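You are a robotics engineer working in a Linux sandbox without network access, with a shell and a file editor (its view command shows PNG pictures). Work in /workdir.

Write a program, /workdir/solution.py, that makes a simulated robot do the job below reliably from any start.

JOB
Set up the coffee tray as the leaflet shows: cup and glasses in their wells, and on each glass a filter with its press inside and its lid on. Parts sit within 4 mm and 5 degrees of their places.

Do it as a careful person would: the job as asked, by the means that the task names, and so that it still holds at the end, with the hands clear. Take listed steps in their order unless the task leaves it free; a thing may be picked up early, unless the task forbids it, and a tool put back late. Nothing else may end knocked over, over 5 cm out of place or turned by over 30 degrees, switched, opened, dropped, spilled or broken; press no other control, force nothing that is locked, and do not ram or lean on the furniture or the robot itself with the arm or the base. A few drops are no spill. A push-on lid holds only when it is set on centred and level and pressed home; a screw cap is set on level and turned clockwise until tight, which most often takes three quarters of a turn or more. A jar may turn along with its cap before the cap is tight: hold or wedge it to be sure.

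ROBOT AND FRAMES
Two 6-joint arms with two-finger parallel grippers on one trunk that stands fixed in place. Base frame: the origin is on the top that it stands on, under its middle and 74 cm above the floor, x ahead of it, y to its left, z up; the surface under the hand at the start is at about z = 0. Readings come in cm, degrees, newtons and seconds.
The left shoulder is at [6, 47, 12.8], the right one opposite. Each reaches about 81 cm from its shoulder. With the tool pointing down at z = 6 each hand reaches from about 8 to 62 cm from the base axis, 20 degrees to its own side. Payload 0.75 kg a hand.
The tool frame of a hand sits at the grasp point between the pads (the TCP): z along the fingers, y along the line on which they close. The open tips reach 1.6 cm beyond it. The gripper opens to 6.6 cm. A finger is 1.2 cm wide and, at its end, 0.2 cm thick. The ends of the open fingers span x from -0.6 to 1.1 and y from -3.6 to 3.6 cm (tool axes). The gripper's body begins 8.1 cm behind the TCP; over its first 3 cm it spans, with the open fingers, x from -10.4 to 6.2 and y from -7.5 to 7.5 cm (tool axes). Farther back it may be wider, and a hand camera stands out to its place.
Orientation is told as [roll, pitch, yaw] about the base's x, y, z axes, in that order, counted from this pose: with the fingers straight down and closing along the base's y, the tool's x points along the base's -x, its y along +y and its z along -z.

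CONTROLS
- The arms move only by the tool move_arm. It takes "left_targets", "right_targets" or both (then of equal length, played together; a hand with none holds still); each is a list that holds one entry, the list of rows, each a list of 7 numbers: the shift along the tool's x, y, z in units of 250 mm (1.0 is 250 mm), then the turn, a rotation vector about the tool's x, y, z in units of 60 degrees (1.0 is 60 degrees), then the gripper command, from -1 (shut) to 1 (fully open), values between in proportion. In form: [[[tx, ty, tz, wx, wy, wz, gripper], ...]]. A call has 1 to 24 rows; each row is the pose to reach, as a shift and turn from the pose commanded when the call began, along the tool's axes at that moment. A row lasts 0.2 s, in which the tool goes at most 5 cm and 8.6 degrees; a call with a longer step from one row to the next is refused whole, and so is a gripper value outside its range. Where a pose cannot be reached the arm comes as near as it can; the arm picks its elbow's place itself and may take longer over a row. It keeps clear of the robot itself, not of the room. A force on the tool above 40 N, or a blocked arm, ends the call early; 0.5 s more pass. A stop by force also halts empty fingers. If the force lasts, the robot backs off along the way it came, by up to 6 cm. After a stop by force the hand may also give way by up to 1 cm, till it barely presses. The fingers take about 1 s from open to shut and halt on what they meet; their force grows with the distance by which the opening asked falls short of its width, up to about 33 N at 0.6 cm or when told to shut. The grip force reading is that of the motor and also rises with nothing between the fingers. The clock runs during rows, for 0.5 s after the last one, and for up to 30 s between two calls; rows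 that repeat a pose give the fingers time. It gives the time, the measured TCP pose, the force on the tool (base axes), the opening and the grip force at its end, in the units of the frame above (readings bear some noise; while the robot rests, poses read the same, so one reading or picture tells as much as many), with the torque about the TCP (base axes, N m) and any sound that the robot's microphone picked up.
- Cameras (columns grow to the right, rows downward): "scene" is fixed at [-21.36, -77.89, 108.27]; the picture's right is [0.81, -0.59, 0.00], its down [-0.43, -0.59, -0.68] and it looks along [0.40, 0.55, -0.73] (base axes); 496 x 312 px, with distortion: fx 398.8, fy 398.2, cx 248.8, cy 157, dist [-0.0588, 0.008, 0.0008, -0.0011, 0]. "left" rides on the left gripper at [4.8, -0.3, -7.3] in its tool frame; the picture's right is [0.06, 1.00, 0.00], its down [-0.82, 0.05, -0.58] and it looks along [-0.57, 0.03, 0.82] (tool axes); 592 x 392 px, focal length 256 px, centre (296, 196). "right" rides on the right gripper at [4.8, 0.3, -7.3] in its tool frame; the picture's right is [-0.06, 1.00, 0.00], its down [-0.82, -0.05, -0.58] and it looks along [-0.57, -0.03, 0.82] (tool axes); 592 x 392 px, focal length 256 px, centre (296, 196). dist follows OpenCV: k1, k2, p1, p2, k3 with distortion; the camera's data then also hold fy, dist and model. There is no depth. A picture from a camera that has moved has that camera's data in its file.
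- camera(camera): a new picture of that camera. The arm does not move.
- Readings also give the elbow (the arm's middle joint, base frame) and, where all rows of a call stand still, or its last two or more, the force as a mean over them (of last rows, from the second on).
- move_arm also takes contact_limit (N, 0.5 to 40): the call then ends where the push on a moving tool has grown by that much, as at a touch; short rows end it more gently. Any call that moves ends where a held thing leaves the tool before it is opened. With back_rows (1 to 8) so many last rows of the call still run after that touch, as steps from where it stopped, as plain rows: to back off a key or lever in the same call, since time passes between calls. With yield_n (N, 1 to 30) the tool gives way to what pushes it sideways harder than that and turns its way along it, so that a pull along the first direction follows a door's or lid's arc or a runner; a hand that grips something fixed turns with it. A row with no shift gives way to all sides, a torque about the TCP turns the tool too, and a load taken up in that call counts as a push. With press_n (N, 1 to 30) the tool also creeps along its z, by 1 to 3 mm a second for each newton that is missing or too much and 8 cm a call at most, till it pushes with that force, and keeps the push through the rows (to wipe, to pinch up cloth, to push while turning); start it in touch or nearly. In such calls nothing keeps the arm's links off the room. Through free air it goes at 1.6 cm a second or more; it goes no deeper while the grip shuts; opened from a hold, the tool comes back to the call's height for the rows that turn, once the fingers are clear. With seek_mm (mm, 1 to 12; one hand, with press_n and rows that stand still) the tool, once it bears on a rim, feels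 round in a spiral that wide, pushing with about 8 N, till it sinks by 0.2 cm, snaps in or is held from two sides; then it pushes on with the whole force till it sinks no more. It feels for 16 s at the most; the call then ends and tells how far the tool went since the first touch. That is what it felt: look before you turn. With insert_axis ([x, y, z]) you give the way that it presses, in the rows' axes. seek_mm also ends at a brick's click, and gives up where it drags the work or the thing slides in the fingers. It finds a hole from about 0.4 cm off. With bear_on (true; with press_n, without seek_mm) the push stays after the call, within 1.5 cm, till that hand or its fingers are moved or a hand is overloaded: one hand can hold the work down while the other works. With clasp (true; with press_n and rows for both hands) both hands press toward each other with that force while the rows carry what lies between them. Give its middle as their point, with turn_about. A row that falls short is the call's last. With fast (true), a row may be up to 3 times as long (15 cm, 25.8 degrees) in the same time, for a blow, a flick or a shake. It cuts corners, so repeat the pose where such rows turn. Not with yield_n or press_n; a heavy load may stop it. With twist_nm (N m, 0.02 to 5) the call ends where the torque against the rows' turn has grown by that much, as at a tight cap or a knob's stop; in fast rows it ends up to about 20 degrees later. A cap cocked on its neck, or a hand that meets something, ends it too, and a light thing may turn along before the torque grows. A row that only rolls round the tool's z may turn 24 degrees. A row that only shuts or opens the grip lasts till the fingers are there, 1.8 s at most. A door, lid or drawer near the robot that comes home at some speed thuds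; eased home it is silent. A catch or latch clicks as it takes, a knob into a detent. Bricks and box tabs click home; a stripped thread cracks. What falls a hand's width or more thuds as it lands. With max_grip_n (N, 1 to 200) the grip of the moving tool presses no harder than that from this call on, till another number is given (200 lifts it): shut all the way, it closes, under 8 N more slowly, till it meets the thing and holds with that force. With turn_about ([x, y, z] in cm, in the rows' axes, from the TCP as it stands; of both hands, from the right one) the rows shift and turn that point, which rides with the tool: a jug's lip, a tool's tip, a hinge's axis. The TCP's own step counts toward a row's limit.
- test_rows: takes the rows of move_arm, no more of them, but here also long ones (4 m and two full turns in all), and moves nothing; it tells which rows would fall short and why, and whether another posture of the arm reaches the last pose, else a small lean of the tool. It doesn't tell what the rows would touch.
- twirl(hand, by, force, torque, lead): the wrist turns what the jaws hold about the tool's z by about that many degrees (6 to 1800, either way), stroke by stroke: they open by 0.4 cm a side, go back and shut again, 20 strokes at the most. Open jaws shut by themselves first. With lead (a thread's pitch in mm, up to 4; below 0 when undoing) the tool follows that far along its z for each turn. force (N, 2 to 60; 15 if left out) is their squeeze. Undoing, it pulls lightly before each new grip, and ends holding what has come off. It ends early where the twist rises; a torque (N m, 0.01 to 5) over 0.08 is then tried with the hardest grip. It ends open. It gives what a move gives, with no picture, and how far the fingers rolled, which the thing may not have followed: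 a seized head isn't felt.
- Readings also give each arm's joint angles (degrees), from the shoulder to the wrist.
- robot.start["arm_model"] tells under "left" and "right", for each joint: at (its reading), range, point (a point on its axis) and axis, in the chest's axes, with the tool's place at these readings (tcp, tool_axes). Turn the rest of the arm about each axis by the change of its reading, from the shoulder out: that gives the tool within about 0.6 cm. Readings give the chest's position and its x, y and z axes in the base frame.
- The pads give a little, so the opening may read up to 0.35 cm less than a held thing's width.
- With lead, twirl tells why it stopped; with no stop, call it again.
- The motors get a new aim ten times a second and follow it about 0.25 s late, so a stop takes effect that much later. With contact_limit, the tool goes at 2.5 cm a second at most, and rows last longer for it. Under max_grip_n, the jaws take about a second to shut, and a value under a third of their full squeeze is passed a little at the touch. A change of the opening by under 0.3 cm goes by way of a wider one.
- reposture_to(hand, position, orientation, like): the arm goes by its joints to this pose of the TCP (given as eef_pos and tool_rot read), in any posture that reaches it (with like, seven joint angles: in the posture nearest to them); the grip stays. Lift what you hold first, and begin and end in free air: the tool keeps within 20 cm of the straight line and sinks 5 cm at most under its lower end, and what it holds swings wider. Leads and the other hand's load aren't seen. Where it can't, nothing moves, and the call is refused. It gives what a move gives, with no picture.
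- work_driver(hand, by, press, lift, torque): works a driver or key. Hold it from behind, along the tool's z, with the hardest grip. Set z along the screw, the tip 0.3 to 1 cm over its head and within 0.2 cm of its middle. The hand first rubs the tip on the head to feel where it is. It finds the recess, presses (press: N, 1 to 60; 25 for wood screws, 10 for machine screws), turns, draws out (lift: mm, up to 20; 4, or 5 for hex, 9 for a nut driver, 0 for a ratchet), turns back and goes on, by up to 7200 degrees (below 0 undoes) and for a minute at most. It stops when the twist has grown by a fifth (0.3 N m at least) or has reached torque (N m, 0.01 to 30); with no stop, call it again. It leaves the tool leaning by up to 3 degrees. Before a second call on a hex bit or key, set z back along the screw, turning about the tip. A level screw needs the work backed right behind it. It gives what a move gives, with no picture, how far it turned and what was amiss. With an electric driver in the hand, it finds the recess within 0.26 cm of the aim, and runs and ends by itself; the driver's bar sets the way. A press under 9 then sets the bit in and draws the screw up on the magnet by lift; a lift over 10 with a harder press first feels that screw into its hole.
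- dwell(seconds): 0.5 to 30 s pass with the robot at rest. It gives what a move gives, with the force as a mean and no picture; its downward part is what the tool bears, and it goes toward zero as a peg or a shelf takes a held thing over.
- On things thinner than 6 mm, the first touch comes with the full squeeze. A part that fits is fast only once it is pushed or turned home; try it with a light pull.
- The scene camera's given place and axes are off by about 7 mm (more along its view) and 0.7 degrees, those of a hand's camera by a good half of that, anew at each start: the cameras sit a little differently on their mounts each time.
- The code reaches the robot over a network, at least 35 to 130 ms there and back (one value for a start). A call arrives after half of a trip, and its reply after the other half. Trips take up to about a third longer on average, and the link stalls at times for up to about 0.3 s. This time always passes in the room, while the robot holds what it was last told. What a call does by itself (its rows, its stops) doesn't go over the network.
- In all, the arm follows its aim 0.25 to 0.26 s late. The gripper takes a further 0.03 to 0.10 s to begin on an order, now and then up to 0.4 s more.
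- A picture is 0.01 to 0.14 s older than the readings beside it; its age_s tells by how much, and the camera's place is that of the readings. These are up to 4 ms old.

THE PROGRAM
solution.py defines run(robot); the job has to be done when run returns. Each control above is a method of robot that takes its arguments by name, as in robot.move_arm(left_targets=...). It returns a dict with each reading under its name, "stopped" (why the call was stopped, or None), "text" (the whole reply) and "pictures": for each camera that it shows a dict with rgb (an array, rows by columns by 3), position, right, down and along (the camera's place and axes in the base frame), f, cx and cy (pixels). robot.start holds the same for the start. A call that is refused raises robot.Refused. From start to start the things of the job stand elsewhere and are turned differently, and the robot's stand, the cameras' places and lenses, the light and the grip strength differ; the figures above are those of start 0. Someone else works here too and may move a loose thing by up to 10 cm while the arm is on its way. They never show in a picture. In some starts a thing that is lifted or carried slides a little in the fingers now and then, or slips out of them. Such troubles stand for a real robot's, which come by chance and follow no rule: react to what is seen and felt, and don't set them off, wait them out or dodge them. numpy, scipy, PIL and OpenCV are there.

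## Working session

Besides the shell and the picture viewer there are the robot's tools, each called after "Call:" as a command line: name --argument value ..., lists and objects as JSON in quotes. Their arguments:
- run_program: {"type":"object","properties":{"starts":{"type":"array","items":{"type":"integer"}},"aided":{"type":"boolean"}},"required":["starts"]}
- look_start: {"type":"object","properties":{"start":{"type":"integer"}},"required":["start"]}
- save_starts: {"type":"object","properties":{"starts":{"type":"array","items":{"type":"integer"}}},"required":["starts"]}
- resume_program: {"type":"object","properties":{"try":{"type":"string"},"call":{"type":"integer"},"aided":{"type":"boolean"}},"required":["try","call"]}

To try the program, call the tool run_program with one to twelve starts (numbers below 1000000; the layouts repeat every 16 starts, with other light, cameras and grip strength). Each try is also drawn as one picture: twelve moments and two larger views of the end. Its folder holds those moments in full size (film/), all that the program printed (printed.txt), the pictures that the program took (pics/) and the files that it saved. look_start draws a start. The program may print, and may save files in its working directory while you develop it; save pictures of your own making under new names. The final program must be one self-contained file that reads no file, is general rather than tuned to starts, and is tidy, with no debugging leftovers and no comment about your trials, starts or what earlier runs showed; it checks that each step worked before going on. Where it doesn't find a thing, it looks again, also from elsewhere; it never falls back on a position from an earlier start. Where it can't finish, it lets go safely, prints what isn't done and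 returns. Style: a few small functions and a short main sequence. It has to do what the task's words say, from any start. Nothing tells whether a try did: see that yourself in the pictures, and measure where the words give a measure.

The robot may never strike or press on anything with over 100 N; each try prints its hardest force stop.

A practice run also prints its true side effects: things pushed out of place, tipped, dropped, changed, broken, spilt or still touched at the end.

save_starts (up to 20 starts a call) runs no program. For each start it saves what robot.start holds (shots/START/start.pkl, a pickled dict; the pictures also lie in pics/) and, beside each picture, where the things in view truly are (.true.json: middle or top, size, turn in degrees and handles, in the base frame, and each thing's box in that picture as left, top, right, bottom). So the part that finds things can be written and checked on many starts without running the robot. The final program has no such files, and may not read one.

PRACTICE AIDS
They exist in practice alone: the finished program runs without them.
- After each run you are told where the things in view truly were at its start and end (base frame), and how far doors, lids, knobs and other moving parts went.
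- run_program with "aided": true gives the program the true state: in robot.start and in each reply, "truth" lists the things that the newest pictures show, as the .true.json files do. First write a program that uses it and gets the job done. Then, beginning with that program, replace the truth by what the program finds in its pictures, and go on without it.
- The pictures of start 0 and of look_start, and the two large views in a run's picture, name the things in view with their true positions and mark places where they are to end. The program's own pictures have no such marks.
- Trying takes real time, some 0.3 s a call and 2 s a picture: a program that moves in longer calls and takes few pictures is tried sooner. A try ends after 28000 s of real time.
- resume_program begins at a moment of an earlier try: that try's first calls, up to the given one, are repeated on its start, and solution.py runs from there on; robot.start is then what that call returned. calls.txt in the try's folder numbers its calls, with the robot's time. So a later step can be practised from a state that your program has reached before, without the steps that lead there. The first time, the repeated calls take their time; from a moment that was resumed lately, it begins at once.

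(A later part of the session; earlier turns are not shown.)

```bash
cd /workdir && cat src/c_parts.py src/d_tray.py
```

```text
# ---------------------------------------------------------------- the parts

METAL, DARK, GLAZE = (0, -0.6, 0), (0.35, 0, 0), (0, 0, -0.6)      # contrasts of edges
MILK, GLASS, GAP = (-0.6, 1.0, -2.2), (-0.2, -1.0, 0), (-0.35, 0, 0)
STEEL = ((-0.45, 0.2, 0.06), (1.0, 0.8, 0.3))                      # a range of colour, less the table's


class Solid:
    """A body of revolution, by its profile of (height, radius) from the foot up. One pair alone makes a disc that faces up."""

    def __init__(self, contrast, *profile):
        self.contrast, self.profile = contrast, np.array(profile, float)
        heights, radii = np.vstack([[profile[0][0], 0], profile, [profile[-1][0], 0]]).T
        slopes = np.arctan2(-np.diff(radii), np.diff(heights))
        rings = [ring(radius, height, contrast, count=int(16 + 12 * radius)) for height, radius in profile]
        self.edges = np.vstack(rings)
        self.slopes = np.repeat([slopes[:-1], slopes[1:]], list(map(len, rings)), axis=1)     # below and above each edge
        levels = np.arange(heights[0] + 0.25, heights[-1] - 0.2, 0.5)
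        self.walls = levels, np.interp(levels, *self.profile.T), slopes[np.searchsorted(self.profile[:, 0], levels)]

    def outline(self, eye):
        """Where the surface turns away from the eye: stretches of its edges, and lines up its walls."""
        away = eye - self.edges[:, :3]
        outward = np.sum(away * np.cross(self.edges[:, 3:6], UP), axis=1)
        below, above = np.cos(self.slopes) * outward + np.sin(self.slopes) * away[:, 2] > 0
        pieces = [self.edges[above & ~below], self.edges[below & ~above & (len(self.profile) > 1)] * np.repeat([1, -1, 1], 3)]
        heights, radii, slopes = self.walls
        cosines = (radii - np.tan(slopes) * (eye[2] - heights)) / (np.hypot(*eye[:2]) + 1e-9)
        for side in (1, -1):
            angles = np.arctan2(eye[1], eye[0]) + side * np.arccos(np.clip(cosines, -1, 1))
            out = np.c_[np.cos(angles), np.sin(angles)]
            along = side * np.c_[-np.sin(slopes)[:, None] * out, np.cos(slopes)]
            pieces.append(np.c_[radii[:, None] * out, heights, along, np.tile(self.contrast, (len(out), 1))][np.abs(cosines) < 0.97])
        return np.vstack(pieces)


class Shape:
    """A round part: its whole `body`, the `marks` that stand out when it is upright, and its `colours` as (radius,
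    height, range). It is gripped at the height `hold`, where it is `width` wide."""

    def __init__(self, body, marks, colours, hold, width, shiny=False):
        self.body, self.colours, self.hold, self.width, self.profile = body, colours, hold, width, body.profile
        self.upright = marks if shiny else [body] + marks         # shiny walls mirror the table and show no edge
        self.dark_marks = [mark for mark in marks if mark.contrast == DARK]
        self.height, self.radius = self.profile.max(axis=0)
        self.hoops = np.array([ring(radius, height, METAL, count=16)[:, :3] for height, radius in self.profile])
        self.hull = np.vstack(self.hoops)

    def hide(self, view, pose):
        for pair in zip(self.hoops, self.hoops[1:]):
            view.hide(apply(pose, np.vstack(pair)), 3)

    def in_front(self, eye, outline, way=1):
        """The points of this outline, in the part's frame, with nothing of the part before them (way -1: behind them)."""
        rays = way * (eye - outline[:, :3]) / np.linalg.norm(eye - outline[:, :3], axis=1, keepdims=True)
        x, y, z = (outline[:, :3] + np.arange(0.3, 8, 0.25)[:, None, None] * rays).T
        hidden = np.any(np.hypot(x, y) < np.interp(z, *self.profile.T, left=0, right=0) - 0.08, axis=1)
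        return outline if self.body.contrast == GLASS else outline[~hidden]

    def outline(self, camera, pose):
        eye, upright = apply(np.linalg.inv(pose), camera[:3, 3]), tilt(pose) < 20
        pieces = [solid.outline(eye) for solid in (self.upright if upright else self.dark_marks)]
        pieces += [] if upright else [self.in_front(eye, self.body.outline(eye), -1)]
        return self.in_front(eye, np.vstack(pieces))

    def fit(self, views, pose, spread, reaches):
        """The pose near this one that suits the views best; `spread` bounds its shift and its tilt about the grip."""
        def moved(x):
            return pose @ frame(self.hold * UP) @ nudge(np.r_[x, 0, 0, 0][:6]) @ frame(-self.hold * UP)
        x, cameras = np.zeros(len(spread)), [view.camera() for view in views]
        for reach in reaches:
            sights = [(view, camera, self.outline(camera, moved(x))) for view, camera in zip(views, cameras)]
            x = fit(lambda x: [(view, camera, placed(outline, moved(x))) for view, camera, outline in sights],
                    x, spread, [reach], 0 * x)[0]
        return moved(x)

    def clearness(self, view, pose, width=1.3, moves=np.zeros(2)):
        """From 0 to 1, how plainly the view shows the part's edges of each contrast at this pose; 0 if most are out
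        of sight. With a list of `moves` in the picture, it tells that for each."""
        camera = view.camera()
        outline = placed(self.outline(camera, pose), pose)
        if not len(outline):
            return np.zeros(moves.shape[:-1])[()]
        pixels, normals = trace(view, camera, outline)
        (inner, inner_seen), (outer, outer_seen) = (
            view.sample(pixels + moves.reshape(-1, 1, 2) + side * normals, view.before_fingers(outline[:, :3], camera).T)
            for side in (-width, width))
        seen = inner_seen & outer_seen
        rise = seen * np.clip(np.sum((outer - inner) * outline[:, 6:], axis=2) / 0.15, -1, 1)
        groups = np.all(outline[:, None, 6:] == np.unique(outline[:, 6:], axis=0), axis=2).astype(float)
        weights = np.clip(groups.sum(axis=0) / 20, 0, 1) ** 3
        scores = np.prod(np.maximum(rise @ groups / (seen @ groups + 1), 1e-3) ** (weights / weights.sum()), axis=1)
        return (scores * (seen.mean(axis=1) > 0.45)).reshape(moves.shape[:-1])[()]

    def plainness(self, views, pose):
        """The clearness in the best three of these views, each of which may be a little off."""
        return np.mean(sorted(self.clearness(view, self.fit([view], pose, [0.15] * 3, (4, 2))) for view in views)[-3:])

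    def coloured(self, view, pose):
        eye = apply(np.linalg.inv(pose), view.camera()[:3, 3])
        for radius, height, (low, high) in self.colours:
            points = self.in_front(eye, ring(radius, height, METAL, count=24))[:, :3]
            values, seen = view.sample(view.project(apply(pose, points))[None]) if len(points) else (None, np.False_)
            colour = np.median(values[seen], axis=0) - view.table_colour() if seen.any() else np.full(3, np.inf)
            if not np.all((colour > low) & (colour < high)):
                return False
        return True

    def candidates(self, view, height):
        """Places at this height where the view shows rings like the part's."""
        step, camera = 0.2, view.camera()
        xs, ys = (value + np.arange(-28, 28, step) for value in camera[:2, 3] + camera[:2, 2] * (camera[2, 3] - height))
        offsets, score = np.meshgrid(*2 * [np.arange(-23, 24) * step]), 0
        widest = np.array([solid.profile[solid.profile[:, 1].argmax()] for solid in self.upright])
        for solid, (level, radius) in zip(self.upright, widest):
            values, seen = view.from_above(xs, ys, height + level)
            layer = cv2.GaussianBlur(values @ np.float32(solid.contrast), (0, 0), 0.7)
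            slopes = [cv2.Sobel(layer, -1, *order) / 4 for order in ((1, 0), (0, 1))]
            weight = cv2.erode(seen.astype(np.uint8), np.ones((5, 5))) / np.hypot(np.hypot(*slopes), 0.08)
            band = np.exp(-((np.hypot(*offsets) - radius) / step) ** 2)
            for slope, offset in zip(slopes, offsets):
                score += cv2.filter2D(slope * weight, -1, band * offset / band.sum()) / widest[:, 1].sum()
        peaks = np.argwhere((score >= cv2.dilate(score, np.ones((21, 21)))) & (score > 0.2))
        return [np.array([xs[i], ys[j], height]) for j, i in sorted(peaks, key=lambda peak: -score[tuple(peak)])[:4]]

    def spot(self, view, height=0.0):
        """The parts of this shape that stand at this height in the view, as (clearness, position). Glare can spoil
        their colours, so a wrong colour only counts against them."""
        poses = [self.fit([view], frame(place), [1, 1, 0.25], (5, 3, 2)) for place in self.candidates(view, height)]
        found = [(self.clearness(view, pose) * (1 if self.coloured(view, pose) else 0.55), pose[:3, 3]) for pose in poses]
        return [(clearness, position) for clearness, position in found if clearness > 0.3]


class Sunk(Shape):
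    """The press as it looks inside the filter, where it shows only through the mouth."""

    def in_front(self, eye, outline, way=1):
        rays = (eye - outline[:, :3]) / (eye[2] - outline[:, 2:3])
        return outline[np.hypot(*(outline[:, :3] + rays * (3.2 - outline[:, 2:3]))[:, :2].T) < 2.25]


SHAPES = {
    "cup": Shape(Solid(GLAZE, (0, 1.72), (0.85, 1.72), (1.1, 1.98), (1.5, 2.22), (2.1, 2.36), (3.0, 2.41), (4.3, 2.49)),
                 [Solid(DARK, (4.36, 2.21))],
                 [(1.2, 4.4, ((-2.0, 0.3, 0.3), (0.1, 1.0, 0.8)))], hold=2.8, width=4.85),
    "glass": Shape(Solid(GLASS, (0.1, 2.475), (7.75, 3.01)),
                   [Solid(MILK, (1.0, 2.2), (2.39, 2.29))],
                   [(1.2, 2.45, ((-0.1, 0.12, 0.06), (0.7, 0.48, 0.2)))], hold=5.3, width=5.65),
    "filter": Shape(Solid(METAL, (0, 2.4), (0.8, 2.4), (0.85, 4.15), (1.05, 4.15), (1.1, 2.57), (5.8, 2.57)),
                    [Solid(DARK, (5.77, 2.37)), Solid(METAL, (1.0, 4.18))],
                    [(1.2, 5.8, ((-3.0, -0.2, -0.2), (-0.6, 0.8, 0.3))), (3.5, 1.05, STEEL)], hold=3.3, width=5.15, shiny=True),
    "press": Shape(Solid(METAL, (0, 2.24), (0.3, 2.24), (0.35, 0.33), (2.3, 0.33), (2.35, 0.58), (3.65, 0.58)),
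                   [Solid(METAL, (0.23, 2.265)), Solid(METAL, (3.57, 0.57))],
                   [(1.4, 0.4, STEEL)], hold=2.85, width=1.15, shiny=True),
    "lid": Shape(Solid(METAL, (0, 2.95), (0.82, 2.95), (0.87, 2.35), (1.8, 1.9), (1.85, 0.6), (3.3, 0.7)),
                 [Solid(METAL, (0.83, 2.97)), Solid(DARK, (2.08, 0.63), (3.12, 0.72))],
                 [(0.25, 3.3, ((-3.0, 0.0, -0.1), (-0.1, 0.8, 0.3))), (1.4, 1.85, STEEL)], hold=2.5, width=1.45, shiny=True),
}
SEATED = dict(SHAPES, press=Sunk(SHAPES["press"].body, [Solid(GAP, (0.3, 2.22))], SHAPES["press"].colours, 0.3, 0, shiny=True))
RIMS = {"press": (0.15, 4.5), "lid": (0.4, 5.9)}                        # the grip of those that lie on their knobs
COUNTS = {"cup": 1, "glass": 2, "filter": 2, "press": 2, "lid": 2}      # in the leaflet's order


class Part:
    """A part and where it is. It is gripped at the height `hold`, where it is `width` wide, and `bite` deeper than usual."""

    def __init__(self, kind, position, rotation=np.eye(3)):
        self.kind, self.shape, self.seat = kind, SHAPES[kind], None
        self.position, self.rotation = np.array(position, float), rotation
        self.hold, self.width, self.bite = self.shape.hold, self.shape.width, 0.0
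        if tilt(rotation) > 60:
            (self.hold, self.width), self.bite = RIMS.get(kind, (self.hold, self.width)), 0.4

    @property
    def pose(self):
        return frame(self.position, self.rotation)

    @property
    def headroom(self):
        """How far the fingers have to rise from their grip to be well over the part."""
        return ((self.shape.hull - self.hold * UP) @ self.rotation[2]).max() + self.bite + 1.2

    def posts(self):
        """Upright cylinders (x, y, radius, top) that enclose the part."""
        heights, radii = self.shape.profile[1:].T
        middles = apply(self.pose, np.outer(heights, UP))
        return np.c_[middles[:, :2], radii, middles[:, 2] + radii * np.hypot(*self.rotation[2, :2])]


def hide(views, parts):
    for view in views:
        for part in parts:
            part.shape.hide(view, part.pose)


def find_parts(views, known=()):
    """The parts on the table that the views agree on best, besides the known ones."""
    sightings = []
    for view in views:
        for kind, shape in SHAPES.items():
            for clearness, position in shape.spot(view):
                distance = np.linalg.norm(view.camera()[:3, 3] - position)
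                if distance < 52 and -5 < position[0] < 70 and abs(position[1]) < 62:
                    sightings.append((kind, position, clearness ** 3 * min(1, 35 / distance) ** 3))
    guesses = []
    for kind, position, _ in sightings:
        near = [(other, weight) for same, other, weight in sightings if same == kind and np.hypot(*(other - position)[:2]) < 2]
        places, weights = map(np.array, zip(*near))
        guesses.append((weights.sum(), Part(kind, weights @ places / weights.sum() * [1, 1, 0])))
    parts = list(known)
    for support, part in sorted(guesses, key=lambda guess: -guess[0]):
        apart = all(np.hypot(*(part.position - other.position)[:2]) > part.shape.radius + other.shape.radius for other in parts)
        if support > 0.15 and apart and sum(other.kind == part.kind for other in parts) < COUNTS[part.kind]:
            parts.append(part)
            note('  support', part.kind, support)
    return parts


# ---------------------------------------------------------------- the tray, and calibrating the arms on it

TRAY_HALF, TRAY_TOP = np.array([14.5, 7.0]), 1.6
WELLS = {"cup": [((0.0, -2.8), 1.82)], "glass": [((8.5, 1.0), 2.55), ((-8.5, 1.0), 2.55)]}
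WELL, TRAY_SIDE = (0.5, 0, 0), (0.2, -0.2, 0.6)      # contrasts of edges
RED_WOOD = (0, 4.4, -12.5)                           # weighs the layers: 0 for the table, 1 for the tray, also with a sheen on it
LEAFLET_HALF, LEAFLET_LEAN = 21.0, 27.0
ERROR_SPREAD = np.r_[1.5, 1.0, 1.0, 2.5, 1.5, 2.5, 0.3, 0.3, 0.7, 0.4, 0.4, 0.4]


def tray_outline():
    wells = [ring(radius, TRAY_TOP, WELL, centre) for kind in WELLS.values() for centre, radius in kind]
    sides = []
    for quarter in range(4):
        length, out = TRAY_HALF[quarter % 2] - 1.5, TRAY_HALF[1 - quarter % 2]
        for height in (TRAY_TOP, 0.0):
            side = line((-length, -out, height), (length, -out, height), TRAY_SIDE, int(2.5 * length))
            sides.append(placed(side, frame(np.zeros(3), turn("z", 90 * quarter))))
    return np.vstack(wells + sides), np.repeat([False, True], [sum(map(len, wells)), sum(map(len, sides))])


TRAY_OUTLINE, TRAY_SIDES = tray_outline()


def tray_pose(tray):
    return frame([tray[0], tray[1], 0], turn("z", tray[2]))


def tray_edges(view, tray):
    """The tray's edges that show, in its own frame: a side that is turned to the camera stands out by its foot,
    one turned away by its upper edge."""
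    eye = apply(np.linalg.inv(tray_pose(tray)), view.camera()[:3, 3])
    towards = np.sum((eye - TRAY_OUTLINE[:, :3]) * np.cross(TRAY_OUTLINE[:, 3:6], UP), axis=1)
    return TRAY_OUTLINE[~TRAY_SIDES | np.where(TRAY_OUTLINE[:, 2] > 0, towards < 0, towards > 2)]


def fit_tray(views, tray, spread, near=None):
    """The tray's place and how much higher than expected it seems, by all its edges or by those round `near`."""
    sights = [(view, view.camera(), tray_edges(view, tray)) for view in views]
    if near is not None:
        sights = [(view, camera, edges[np.linalg.norm(apply(tray_pose(tray), edges[:, :3]) - near, axis=1) < 11])
                  for view, camera, edges in sights]
    fits = [fit(lambda x: [(view, camera, placed(edges, lifted(tray_pose(x), x[3]))) for view, camera, edges in sights],
                np.r_[tray, 0], spread, reaches) for reaches in (WIDE, WIDE[2:])]
    return max(fits, key=lambda result: result[1])


def shade_map(views, xs, ys, height, shade):
    """The mean over the views of a `shade` of colour, from 0 to 1, on the plane at this height; nan where unseen."""
    votes, looks = 0, 0
    for view in views:
        values, seen = view.from_above(xs, ys, height)
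        weight = seen / np.sum((np.dstack(np.meshgrid(xs, ys)) - view.camera()[:2, 3]) ** 2 + 200, axis=2) ** 2
        votes += weight * np.clip(shade(values - view.table_colour()), 0, 1)
        looks += weight
    return (votes / np.where(looks > 0, looks, np.nan)).astype(np.float32)


def spot_box(views, height, shade, kernel, yaws):
    """The place (x, y, yaw) on the table where `kernel` best matches the views' `shade`; None if none does."""
    xs, ys = np.arange(0, 80, 0.5), np.arange(-50, 50, 0.5)
    mean = np.nan_to_num(shade_map(views, xs, ys, height, shade) - 0.35)
    offsets = np.dstack(np.meshgrid(*2 * [np.arange(-28, 28.1, 0.5)]))
    ahead, best = np.outer(np.abs(ys) < 32, xs < 70).astype(np.uint8), (0.25, None)
    for yaw in yaws:
        weights = kernel(offsets @ turn("z", yaw)[:2, :2])
        scores = cv2.filter2D(mean, -1, weights / weights[weights > 0].sum(), borderType=cv2.BORDER_REPLICATE)
        _, score, _, (i, j) = cv2.minMaxLoc(scores, ahead)
        if score > best[0]:
            best = (score, np.array([xs[i], ys[j], yaw]))
    note('box', best)
    return best[1]


def spot_tray(views):
    """The tray's rough middle and turn, by its red wood."""
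    def kernel(points):
        beyond = (np.abs(points) - TRAY_HALF).max(axis=2)
        return (beyond < 0) - 0.7 * ((beyond > 0) & (beyond < 2.5))
    return spot_box(views, TRAY_TOP, lambda colour: colour @ RED_WOOD * (colour[..., LIGHT] < -0.05), kernel, range(0, 180, 3))


def spot_leaflet(views):
    """The middle of the leaflet's front foot and the way it leans, by its white paper."""
    def kernel(points):
        depth, aside = points[..., 0], np.abs(points[..., 1]) - LEAFLET_HALF
        return np.sign(depth) * (np.abs(depth) < 3) * (aside < 0) - 2.5 * (np.abs(depth - 1) < 2) * (aside > 0) * (aside < 3)
    return spot_box(views, 0, lambda colour: colour[..., GREY] / 0.25 * (colour[..., LIGHT] > -0.3), kernel, range(-40, 41, 2))


def finger_sights(views, errors):
    """The straight edges of the fingers, in the tool's frame."""
    def outline(view):
        return np.vstack([line(c[a] + 0.15 * (c[b] - c[a]), c[b] + 0.15 * (c[a] - c[b]), (side, 0, 0), count)
                          for side, c in zip((-1, 1), view.fingers()) for a, b, count in ((0, 1, 12), (1, 2, 6), (3, 4, 12))])
    return [(view, view.arm.mount @ nudge(errors[6:]), outline(view)) for view in views]


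def find_fingers(arm, views):
    """How the camera really sits on the hand, by where it sees the fingers."""
    arm.errors = fit(lambda errors: finger_sights(views, errors), arm.errors, ERROR_SPREAD, (22, 14, 8, 4, 2, 2))[0]
    for view in views:
        view.hide_fingers()


def calibrate(arm, of_tray, of_fingers, tray, reaches):
    """Set the arm's errors so that they agree best with these views. Returns the tray and the share of edges that fit."""
    def sights(x):
        return [(view, view.camera(x[3:]), placed(edges, tray_pose(x))) for view, edges in shown] + finger_sights(of_fingers, x[3:])
    shown = [(view, tray_edges(view, tray)) for view in of_tray]
    x, good, seen = fit(sights, np.r_[tray, arm.errors], np.r_[5, 5, 10, ERROR_SPREAD], reaches, np.r_[tray, np.zeros(12)])
    arm.errors = x[3:]
    return x[:3], good / max(seen, 1)
```

```bash
cd /workdir && cat src/e_room.py src/f_survey.py
```

```text
# ---------------------------------------------------------------- room to move

GRIP_POINT = np.array([0.3, 0.0, 1.2])        # where a part's axis passes between the fingertips
NESTING = {"cup": (0.8, 0.8), "glass": (0.8, 0.8), "filter": (7.1, 0.7), "press": (2.6, 3.2), "lid": (5.12, 0.7)}
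RAIL = [[x, y, z] for x in (-3.5, 0, 3.5) for y in (-7.5, -4, 0, 4, 7.5) for z in (-8.1, -12)]
BRACKETS = [[x, y, z] for x, z in ((-10.4, -8.1), (-7, -8.1), (-10.4, -13), (7.5, -6.5), (7.5, -10)) for y in (-2.5, 2.5)]
WRIST = [[x, y, z] for x, y in ((-4, 0), (4, 0), (0, -4), (0, 4)) for z in (-16, -21)]
MARGIN = 2.2


def hand_points(gap):
    finger = np.array([[-0.1, 0, 1.6], [0.9, 0, 1.6], [-1, 1.2, -1], [1.4, 1.2, -1], [-2, 2.5, -4], [3, 3.5, -4]]) + [0, gap / 2, 0]
    return np.vstack([finger, finger * [1, -1, 1], RAIL, BRACKETS, WRIST])


class Seat:
    """Where a part is to go: into a `well` of the tray, onto the part in the seat `under`, or to a `spot` on the table."""

    def __init__(self, kind, well=None, under=None, spot=None):
        self.kind, self.well, self.under, self.spot, self.part = kind, well, under, spot, None
        self.rise, self.depth = NESTING[kind] if spot is None else (0.0, 0.0)


class Table:
    """What is known of the things on the table."""

    def __init__(self, arms):
        self.arms, self.parts, self.tray, self.leaflet, self.failures = arms, [], None, None, []
        glasses = [Seat("glass", well=centre) for centre, _ in WELLS["glass"]]
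        filters = [Seat("filter", under=glass) for glass in glasses]
        self.seats = [Seat("cup", well=WELLS["cup"][0][0])] + glasses + filters
        self.seats += [Seat(kind, under=under) for kind in ("press", "lid") for under in filters]

    def place_of(self, seat):
        if seat.spot is not None:
            return seat.spot
        base = seat.under.part.position if seat.under else apply(tray_pose(self.tray), [*seat.well, 0])
        return base + seat.rise * UP

    def put_tray(self, tray):
        """Take the tray to be here, with all that is seated on it."""
        self.tray = tray
        for seat in self.seats:
            if seat.part:
                seat.part.position = self.place_of(seat)

    def open_seats(self):
        """The empty seats of the kind whose turn it is."""
        empty = [seat for seat in self.seats if not seat.part]
        return [seat for seat in empty if seat.kind == empty[0].kind]

    def loose(self, kind):
        return [part for part in self.parts if part.kind == kind and not part.seat]

    def doubt(self, seat):
        """No longer count on the part in this seat, nor on those that it bears."""
        for other in self.seats:
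            if other.part and other.under is seat:
                self.doubt(other)
        seat.part.seat, seat.part = None, None

    def gaps(self, points, ignore=()):
        """The distance from each point to the things on the table and to the robot's stands."""
        posts = [[0, 0, 4.6, 6], [-1, 0, 3, 60]] + [[*arm.shoulder[:2], 10.5, 8] for arm in self.arms]
        posts = np.vstack(posts + [part.posts() for part in self.parts if part not in ignore])
        aside = np.hypot(points[:, :1] - posts[:, 0], points[:, 1:2] - posts[:, 1]) - posts[:, 2]
        tray = np.abs(apply(np.linalg.inv(tray_pose(self.tray)), points)) - [*TRAY_HALF, TRAY_TOP]
        depth, along, height = apply(np.linalg.inv(tray_pose(self.leaflet)), points).T
        face = height * np.sin(np.radians(LEAFLET_LEAN)) - depth * np.cos(np.radians(LEAFLET_LEAN))
        return np.min([np.maximum(aside, points[:, 2:] - posts[:, 3]).min(axis=1), tray.max(axis=1),
                       np.maximum(np.abs(along) - LEAFLET_HALF, face)], axis=0)

    def free_spots(self, part):
        """Places on the bare table with room for the part, the near and roomy ones first."""
        spots = np.array([[x, y, 0.0] for x in range(12, 52, 4) for y in range(-40, 41, 4)])
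        gaps = self.gaps(spots, [part])
        order = np.argsort(np.linalg.norm(spots - part.position, axis=1) - 3 * np.minimum(gaps, 10))
        return spots[order][gaps[order] > part.shape.radius + 2.5]

    def room(self, arm, poses, points, ignore=()):
        """The clearance of these points of the hand over these poses; far below zero where one is out of reach."""
        if not all(map(arm.can_reach, poses)):
            return -100
        points = np.vstack([apply(pose, points) for pose in poses])
        return min(self.gaps(points, ignore).min(), points[:, 2].min() + 0.4)

    def route(self, arm, start, goal, points, ignore=()):
        """The stops of the lowest way from start to goal that keeps clear of things, and its clearance."""
        wanted = min(MARGIN, self.room(arm, [start, goal], points, ignore) - 0.3)
        best = (-np.inf, [goal])
        for height, limit in [(0, 99)] + [(height, limit) for limit in (99, 46, 36) for height in range(9, 31, 3)]:
            stops = [start] + [raised(arm, end, height, limit) for end in (start, goal)] + [goal]
            stops = [b for a, b in zip(stops, stops[1:]) if not np.allclose(a, b)] or [goal]
            poses = [pose for a, b in zip([start] + stops, stops) for pose in arm.arc(a, b)]
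            best = max(best, (self.room(arm, poses, points, ignore), stops), key=lambda way: way[0])
            if best[0] >= wanted:
                break
        return best[1], best[0]


def raised(arm, pose, height, limit):
    """The pose lifted to this height, and drawn in as far as `limit` and the arm's reach ask."""
    bearing, radius, level, twist, lean = arm.polar(pose)
    if height <= level and radius <= limit:
        return pose
    for radius in np.arange(min(radius, limit), 20, -1.5):
        if arm.can_reach(arm.station(bearing, radius + 0.5, max(height, level), twist, lean)):
            break
    return arm.station(bearing, radius, max(height, level), twist, lean)


def grasp_pose(arm, part, position, twist, lean):
    hand = tool_pose(position + part.hold * part.rotation[:, 2], arm.bearing(position) + twist, lean)
    return hand @ frame(part.bite * UP - GRIP_POINT)


def crowding(table, arm, part, position, twist, lean, depth=0.0):
    """The cost of working on the part at this position with the hand turned like this; infinite if there is no room."""
    ignore = [other for other in table.parts if other is part or np.hypot(*(other.position - position)[:2]) < 1.5]
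    pose, above = grasp_pose(arm, part, position, twist, lean), max(depth + 1.2, part.headroom)
    poses = [pose, lifted(pose, above + 3), frame(arm.aside(pose)) @ lifted(pose, above)]
    room = table.room(arm, poses, hand_points(min(part.width + 2, OPEN_GAP)), ignore)
    return 4 * max(2 - room, 0) ** 2 if room > 0.4 else np.inf


def best_twist(table, arm, part, position, lean, depth):
    """The least cost of holding the part at this position, and how the hand is turned for it."""
    best = (np.inf, 0)
    for twist in (0, 15, -15, 30, -30, 50, -50, 70, -70):
        if abs(twist) / 15 < best[0]:
            best = min(best, (abs(twist) / 15 + crowding(table, arm, part, position, twist, lean, depth), twist))
    return best


Plan = namedtuple("Plan", "cost arm lean first_twist last_twist")


def plan_move(table, part, seat):
    """The best way to take the part to the seat in one go. Ways that have failed for this kind count as worse."""
    plans, position = [Plan(np.inf, None, 0, 0, 0)], table.place_of(seat)
    for arm in table.arms:
        for lean in (0, 8, 16, 24, 32):
            take, first = best_twist(table, arm, part, part.position, lean, 0)
            if take < np.inf:
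                put, last = best_twist(table, arm, part, position, lean, seat.depth)
                reach = np.hypot(*(position - arm.shoulder)[:2]) + np.hypot(*(position - part.position)[:2])
                failures = table.failures.count((part.kind, arm, lean))
                plans.append(Plan(take + put + (lean / 16) ** 2 + reach / 40 + failures ** 2 / 5, arm, lean, first, last))
    return min(plans, key=lambda plan: plan.cost)


def next_stop(table, part, seat):
    """The seat itself, or a spot on the table where the part can be taken up again in a better way."""
    best = (plan_move(table, part, seat).cost, seat)
    if best[0] > 12:
        for spot in table.free_spots(part)[::3]:
            stop = Seat(part.kind, spot=spot)
            cost = plan_move(table, part, stop).cost + plan_move(table, Part(part.kind, spot), seat).cost + 3
            best = min(best, (cost, stop), key=lambda way: way[0])
    return best[1]


# ---------------------------------------------------------------- looking the table over

SWEEP = [(0, 21), (30, 21), (60, 21), (90, 21), (80, 40), (60, 40), (40, 40), (20, 40), (0, 40)]     # bearing, radius
TRAY_STATIONS = [(6, 19, 0, 0), (4, 13, 65, 0), (10, 12, 0, 18), (4, 13, -65, 0), (9, 17, 0, -14)]   # back, height, twist, lean


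def home(arm):
    return arm.station(0, 24, 29)


def sweep(arm, shift=0):
    """Pictures of the arm's side of the table, from high up."""
    views = []
    for bearing, radius in SWEEP:
        arm.travel(arm.station(arm.sign * (bearing - shift), radius + shift / 5, 28, 0, -12 if radius < 30 else 0))
        views.append(arm.look())
    return views


def study_tray(arm, tray):
    """Close pictures of the tray with the wrist in different postures."""
    bearing, radius, *_ = arm.polar(tray_pose(tray))
    views = []
    arm.travel(arm.station(bearing, 40, 24))
    for back, height, twist, lean in TRAY_STATIONS:
        poses = [arm.station(bearing, r, height, twist, lean) for r in np.arange(radius - back, 20, -1)]
        arm.travel(next(filter(arm.can_reach, poses)))
        views.append(arm.look())
    arm.travel(arm.station(bearing, 38, 24), home(arm))
    return views


def set_up_arm(arm, shift):
    """Calibrate the arm on its own fingers and on the tray. Returns its pictures and where it sees the tray."""
    arm.errors, views = np.zeros(12), sweep(arm, shift)
    find_fingers(arm, views)
    rough, errors, guesses = spot_tray(views), arm.errors, []
    if rough is None:
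        raise Setback("the tray was not found")
    close = study_tray(arm, rough)
    for flip in (0, 180):
        arm.errors = errors
        tray, _ = calibrate(arm, close[:1], views[::3], rough + [0, 0, flip], (24, 20, 16, 12, 8, 5, 3))
        tray, share = calibrate(arm, close, views[::3], tray, (16, 10, 6, 4, 2, 2))
        guesses.append((share, tray, arm.errors))
    share, tray, arm.errors = max(guesses, key=lambda guess: guess[0])
    note('calibrated', arm.side, share, tray, arm.errors)
    if share < 0.55:
        arm.errors = errors
        raise Setback("the tray could not be measured")
    for view in views + close:
        view.hide_fingers()
    return views + close, tray


def align_arms(arms, trays):
    """Turn the arms' zero bearings so that both see the tray in the same place, and return that place."""
    def seen(turns):
        return np.array([[*(arm.shoulder + turn("z", by) @ (tray * [1, 1, 0] - arm.shoulder))[:2], tray[2] + by]
                         for arm, tray, by in zip(arms, trays, turns)])
    turns = least_squares(lambda turns: np.r_[wrap(np.subtract(*seen(turns))) * [1, 1, 0.5], 0.1 * turns], [0, 0]).x
    first, second = seen(turns)
    note('aligned', turns, wrap(second - first))
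    if np.any(np.abs(wrap(second - first)) > [2.5, 2.5, 10]):
        raise Setback("the arms see the tray in different places")
    for arm, by in zip(arms, turns):
        arm.errors[0] += arm.sign * by
    return first + wrap(second - first) / 2


def sweep_both(table, shift):
    views = []
    for arm in table.arms:
        views += sweep(arm, shift)
        arm.travel(home(arm))
    return views


def first_look(table, shift):
    """Calibrate the arms and find all things; what does not show at once is sought again from elsewhere."""
    for arm in table.arms:
        arm.travel(home(arm))
    views, trays = zip(*[set_up_arm(arm, shift) for arm in table.arms])
    table.tray, views = align_arms(table.arms, trays), sum(views, [])
    table.parts = find_parts(views)
    if len(table.parts) < len(table.seats):
        table.parts = find_parts(views + sweep_both(table, 5 - shift))
    table.leaflet = spot_leaflet(views)
    note('first', table.tray, table.leaflet, [(p.kind, np.round(p.position[:2], 1).tolist()) for p in table.parts])
    if table.leaflet is None:
        raise Setback("the leaflet was not found")


def look_again(table, shift):
    """Find the tray and the loose parts that stand on the table anew. Returns the views, with the seated parts hidden."""
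    views = sweep_both(table, shift)
    rough, guesses = spot_tray(views), [table.tray]
    if rough is not None:
        guesses.append(np.r_[rough[:2], table.tray[2] + wrap(2 * (rough[2] - table.tray[2])) / 2])
    table.put_tray(max((fit_tray(views, guess, [2, 2, 5, 0.1]) for guess in guesses), key=lambda result: result[1])[0][:3])
    seated = [seat.part for seat in table.seats if seat.part]
    hide(views, seated)
    table.parts = find_parts(views, seated)
    note('again', table.tray, [(p.kind, np.round(p.position[:2], 1).tolist()) for p in table.parts if not p.seat])
    return views
```

```bash
cd /workdir && cat src/g_handle.py
```

```text
# ---------------------------------------------------------------- measuring from close by

def pin_part(part, view):
    """Measure the place of a part that is about where it is expected; tells whether it is there."""
    pose = part.shape.fit([view], part.pose, 1 - 0.75 * np.abs(part.rotation[2]), WIDE)
    note('  pin', part.kind, pose[:3, 3] - part.position, part.shape.clearness(view, pose))
    if part.shape.clearness(view, pose) < 0.25:
        return False
    part.position = pose[:3, 3]
    return True


def pin_seat(table, seat, view):
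    """Measure where the part in this seat has to stand."""
    if seat.under and not pin_part(seat.under.part, view):
        table.doubt(seat.under)
        raise Setback(f"the {seat.under.kind} is not where it was put")
    if not seat.well:
        return table.place_of(seat)
    hide([view], [part for part in table.parts if part.seat])
    found, good, seen = fit_tray([view], table.tray, [1, 1, 2, 0.2], table.place_of(seat))
    note('  tray', found - np.r_[table.tray, 0], good, seen)
    if good < max(20, 0.5 * seen):
        raise Setback("the tray is not where it was")
    table.tray = found[:3]
    return table.place_of(seat) + found[3] * UP


def sits(kind, position, views, tolerance):
    """Whether the views show a part of this kind that sits level at this position."""
    shape = SEATED[kind]
    pose = shape.fit(views, frame(position), [0.5, 0.5, 0.25, 3, 3], WIDE[2:])
    off = pose[:3, 3] - position
    note('  sits', kind, off, tilt(pose), shape.plainness(views, pose))
    shows = shape.plainness(views, pose) > (0.22 if kind == "press" else 0.38)
    return shows and np.hypot(*off[:2]) < tolerance and abs(off[2]) < 0.5 and tilt(pose) < 4.5


def brim(seat, camera, position):
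    """The edges round a seat that is at this position."""
    base = frame(position - seat.rise * UP)
    if seat.under:
        return placed(seat.under.part.shape.outline(camera, base), base)
    return placed(ring(WELLS[seat.kind][0][1], TRAY_TOP, WELL) if seat.well else np.empty((0, 9)), base)


def refine_seat(seat, position, view):
    """The seat's position, put right by what shows of its brim round the part in the fingers."""
    camera = view.camera()
    edges = brim(seat, camera, position)
    shift, good, seen = fit(lambda shift: [(view, camera, placed(edges, frame(shift)))], np.zeros(3), [0.2, 0.2, 0.1], (6, 3, 2, 2))
    note('  refine', shift, good, seen)
    return position + shift * (good >= 8)


def pin_load(arm):
    """Measure how the part lies in the fingers, in which it may have slid. Returns the view, with the part hidden."""
    view, shape = arm.look(), arm.load.shape
    believed = arm.pose @ arm.held
    best = (0.35, believed)
    for slide in np.arange(-0.7, arm.load.headroom - 0.9, 0.7):
        pose = shape.fit([view], lifted(believed, -slide), [0.5, 0.1, 0.5, 1, 5], WIDE)
        best = max(best, (shape.clearness(view, pose) - 0.1 * (abs(slide) > 0.1), pose), key=lambda guess: guess[0])
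    note('  held', six_of(np.linalg.inv(believed) @ best[1]), shape.clearness(view, best[1]), arm.gap)
    arm.held = np.linalg.inv(arm.pose) @ best[1]
    shape.hide(view, best[1])
    return view


# ---------------------------------------------------------------- picking and placing

def outer_points(arm):
    """Points on the hand and on what it holds, in the tool's frame."""
    return np.vstack([hand_points(arm.gap)] + ([apply(arm.held, arm.load.shape.hull)] if arm.load else []))


def go(table, arm, goal):
    note('  room', table.route(arm, arm.pose, goal, outer_points(arm), [arm.load])[1])
    arm.travel(*table.route(arm, arm.pose, goal, outer_points(arm), [arm.load])[0])


def line_up(arm, goal, measure, point, tolerance):
    """Swoop until this point of the hand stands within the tolerance of its goal; `measure` looks and gives the goal
    anew. A small miss is partly chance, so only a part of it is made good. Returns the miss that is left."""
    for attempt in range(8):
        arm.swoop(goal)
        goal = measure()
        miss = apply(arm.pose, point) - apply(goal, point)
        note('  over', attempt, miss)
        if np.hypot(*miss[:2]) < tolerance + 0.008 * attempt and abs(miss[2]) < 0.35:
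            break
        if np.hypot(*miss[:2]) < 0.2:
            goal = goal @ nudge(0.4 * six_of(np.linalg.inv(goal) @ arm.pose))
    return miss


def upright_lean(held):
    """The lean of the hand at which a part that is held like this stands upright."""
    return np.degrees(np.arctan2(-held[0, 2], -held[2, 2]))


def close_on(arm, part):
    """Shut the fingers, which centres the part between them and squares it."""
    held = np.linalg.inv(arm.pose) @ part.pose
    square = tool_pose(np.zeros(3), 0, upright_lean(held))[:3, :3].T
    arm.held = frame(apply(held, part.hold * UP) * [1, 0, 1], square) @ frame(-part.hold * UP)
    arm.grip(0)
    if abs(arm.gap - part.width) > 0.5:
        raise Setback(f"the fingers did not close on the {part.kind}")
    arm.load = part


def pick(table, arm, part, twist, lean):
    missing = Setback(f"the {part.kind} is not where it was")

    def grasp(height):
        return lifted(grasp_pose(arm, part, part.position, twist, lean), height)

    def measure():
        if not pin_part(part, arm.look()):
            raise missing
        return grasp(part.headroom)
    go(table, arm, grasp(part.headroom + 3))
    arm.robot.tag = 'hover ' + part.kind
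    if tilt(part.pose) == 0:
        seen = [position for _, position in part.shape.spot(arm.look(), part.position[2])]
        seen = [position for position in seen if np.linalg.norm(position - part.position) < 1.8]
        if not seen:
            raise missing
        part.position = seen[0]
    arm.gap_asked = min(part.width + 2, OPEN_GAP)
    arm.robot.tag = 'ready ' + part.kind
    line_up(arm, grasp(part.headroom), measure, GRIP_POINT, 0.13)
    arm.robot.tag = 'around ' + part.kind
    for _ in range(3):
        arm.rise((grasp(0) - arm.pose)[2, 3], pace=0.5)
        measure()
        miss = apply(arm.pose, GRIP_POINT) - apply(grasp(0), GRIP_POINT)
        note('  miss', miss)
        if miss[2] < 0.2:
            break
    if np.linalg.norm(miss) > 0.45 + part.bite:
        raise Setback(f"the fingers did not get round the {part.kind}")
    close_on(arm, part)
    arm.rise(4.5)


def peek_pose(table, arm, goal, seat, view):
    """A pose beside the goal from which the camera sees the seat past the part that this view shows in the fingers."""
    position = table.place_of(seat)

    def worth(pose):
        camera = pose @ np.linalg.inv(view.tool()) @ view.camera()
        points = np.vstack([position, brim(seat, camera, position)[:, :3]])
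        in_sight = view.sample(view.project(points, camera)[None])[1].mean()
        detour = np.linalg.norm((pose - goal)[:3, 3]) + 0.2 * np.linalg.norm((pose - arm.pose)[:3, 3])
        stretch = max(42 - arm.joints_for(pose)[2], 0)          # with a straight elbow the readings are poor
        return min(MARGIN, table.room(arm, [pose], outer_points(arm), [arm.load])) + 3 * in_sight - 0.04 * (detour + stretch)
    return max((frame(side * goal[:3, 1] - back * heading(arm.bearing(position))) @ lifted(goal, seat.depth + height)
                for height in (3, 6, 9, 12) for back in (0.8, 4, 8) for side in (8, -8, 11, -11)), key=worth)


def lower(table, arm, seat, twist):
    """Bring the part in the fingers down into the seat; tells whether it has got there."""
    part, hover = arm.load, seat.depth + 0.5

    def goal(height):
        pose = frame(part.position + height * UP, turn("z", arm.bearing(part.position) + twist)) @ np.linalg.inv(arm.held)
        if not arm.can_reach(pose, 10):
            raise Setback(f"the {part.kind} has turned too far in the fingers")
        return pose

    def measure():
        part.position = refine_seat(seat, expected, pin_load(arm))
        return goal(hover)
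    arm.robot.tag = 'lifted ' + part.kind
    part.position, view = table.place_of(seat), pin_load(arm)
    go(table, arm, peek_pose(table, arm, goal(0), seat, view))
    arm.robot.tag = 'peek ' + part.kind
    part.position = expected = pin_seat(table, seat, pin_load(arm))
    go(table, arm, goal(hover + 2.5))
    arm.swoop(goal(hover + 1))
    pin_load(arm)
    arm.robot.tag = 'over ' + part.kind
    miss = line_up(arm, goal(hover), measure, arm.held[:3, 3], 0.04 if seat.spot is None else 0.4)
    arm.rise(-hover - miss[2] - 0.1, pace=0.3)
    arm.robot.tag = 'down ' + part.kind
    pin_load(arm)
    miss = apply(arm.pose @ arm.held, part.hold * UP) - apply(part.pose, part.hold * UP)
    note('  down', miss, tilt(arm.pose @ arm.held))
    if np.hypot(*miss[:2]) < 0.45 and -0.6 < miss[2] < 0.3:
        return True
    arm.rise(seat.depth + 3)
    return False


def let_go(arm):
    part, arm.load = arm.load, None
    arm.grip(min(arm.gap + 1.5, OPEN_GAP))
    arm.rise(part.shape.height - part.hold + 4.5)
    arm.grip(OPEN_GAP)


def place(table, arm, seat, twist):
    part = arm.load
    if not any(lower(table, arm, seat, twist) for _ in range(3)):
        raise Setback(f"the {part.kind} did not go into its place")
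    let_go(arm)
    arm.robot.tag = 'after ' + part.kind
    view = arm.look()
    if not sits(part.kind, part.position, [view], 0.4):
        raise Setback(f"the {part.kind} does not sit as it should")
    if seat.spot is None:
        part.seat, seat.part = seat, part
```

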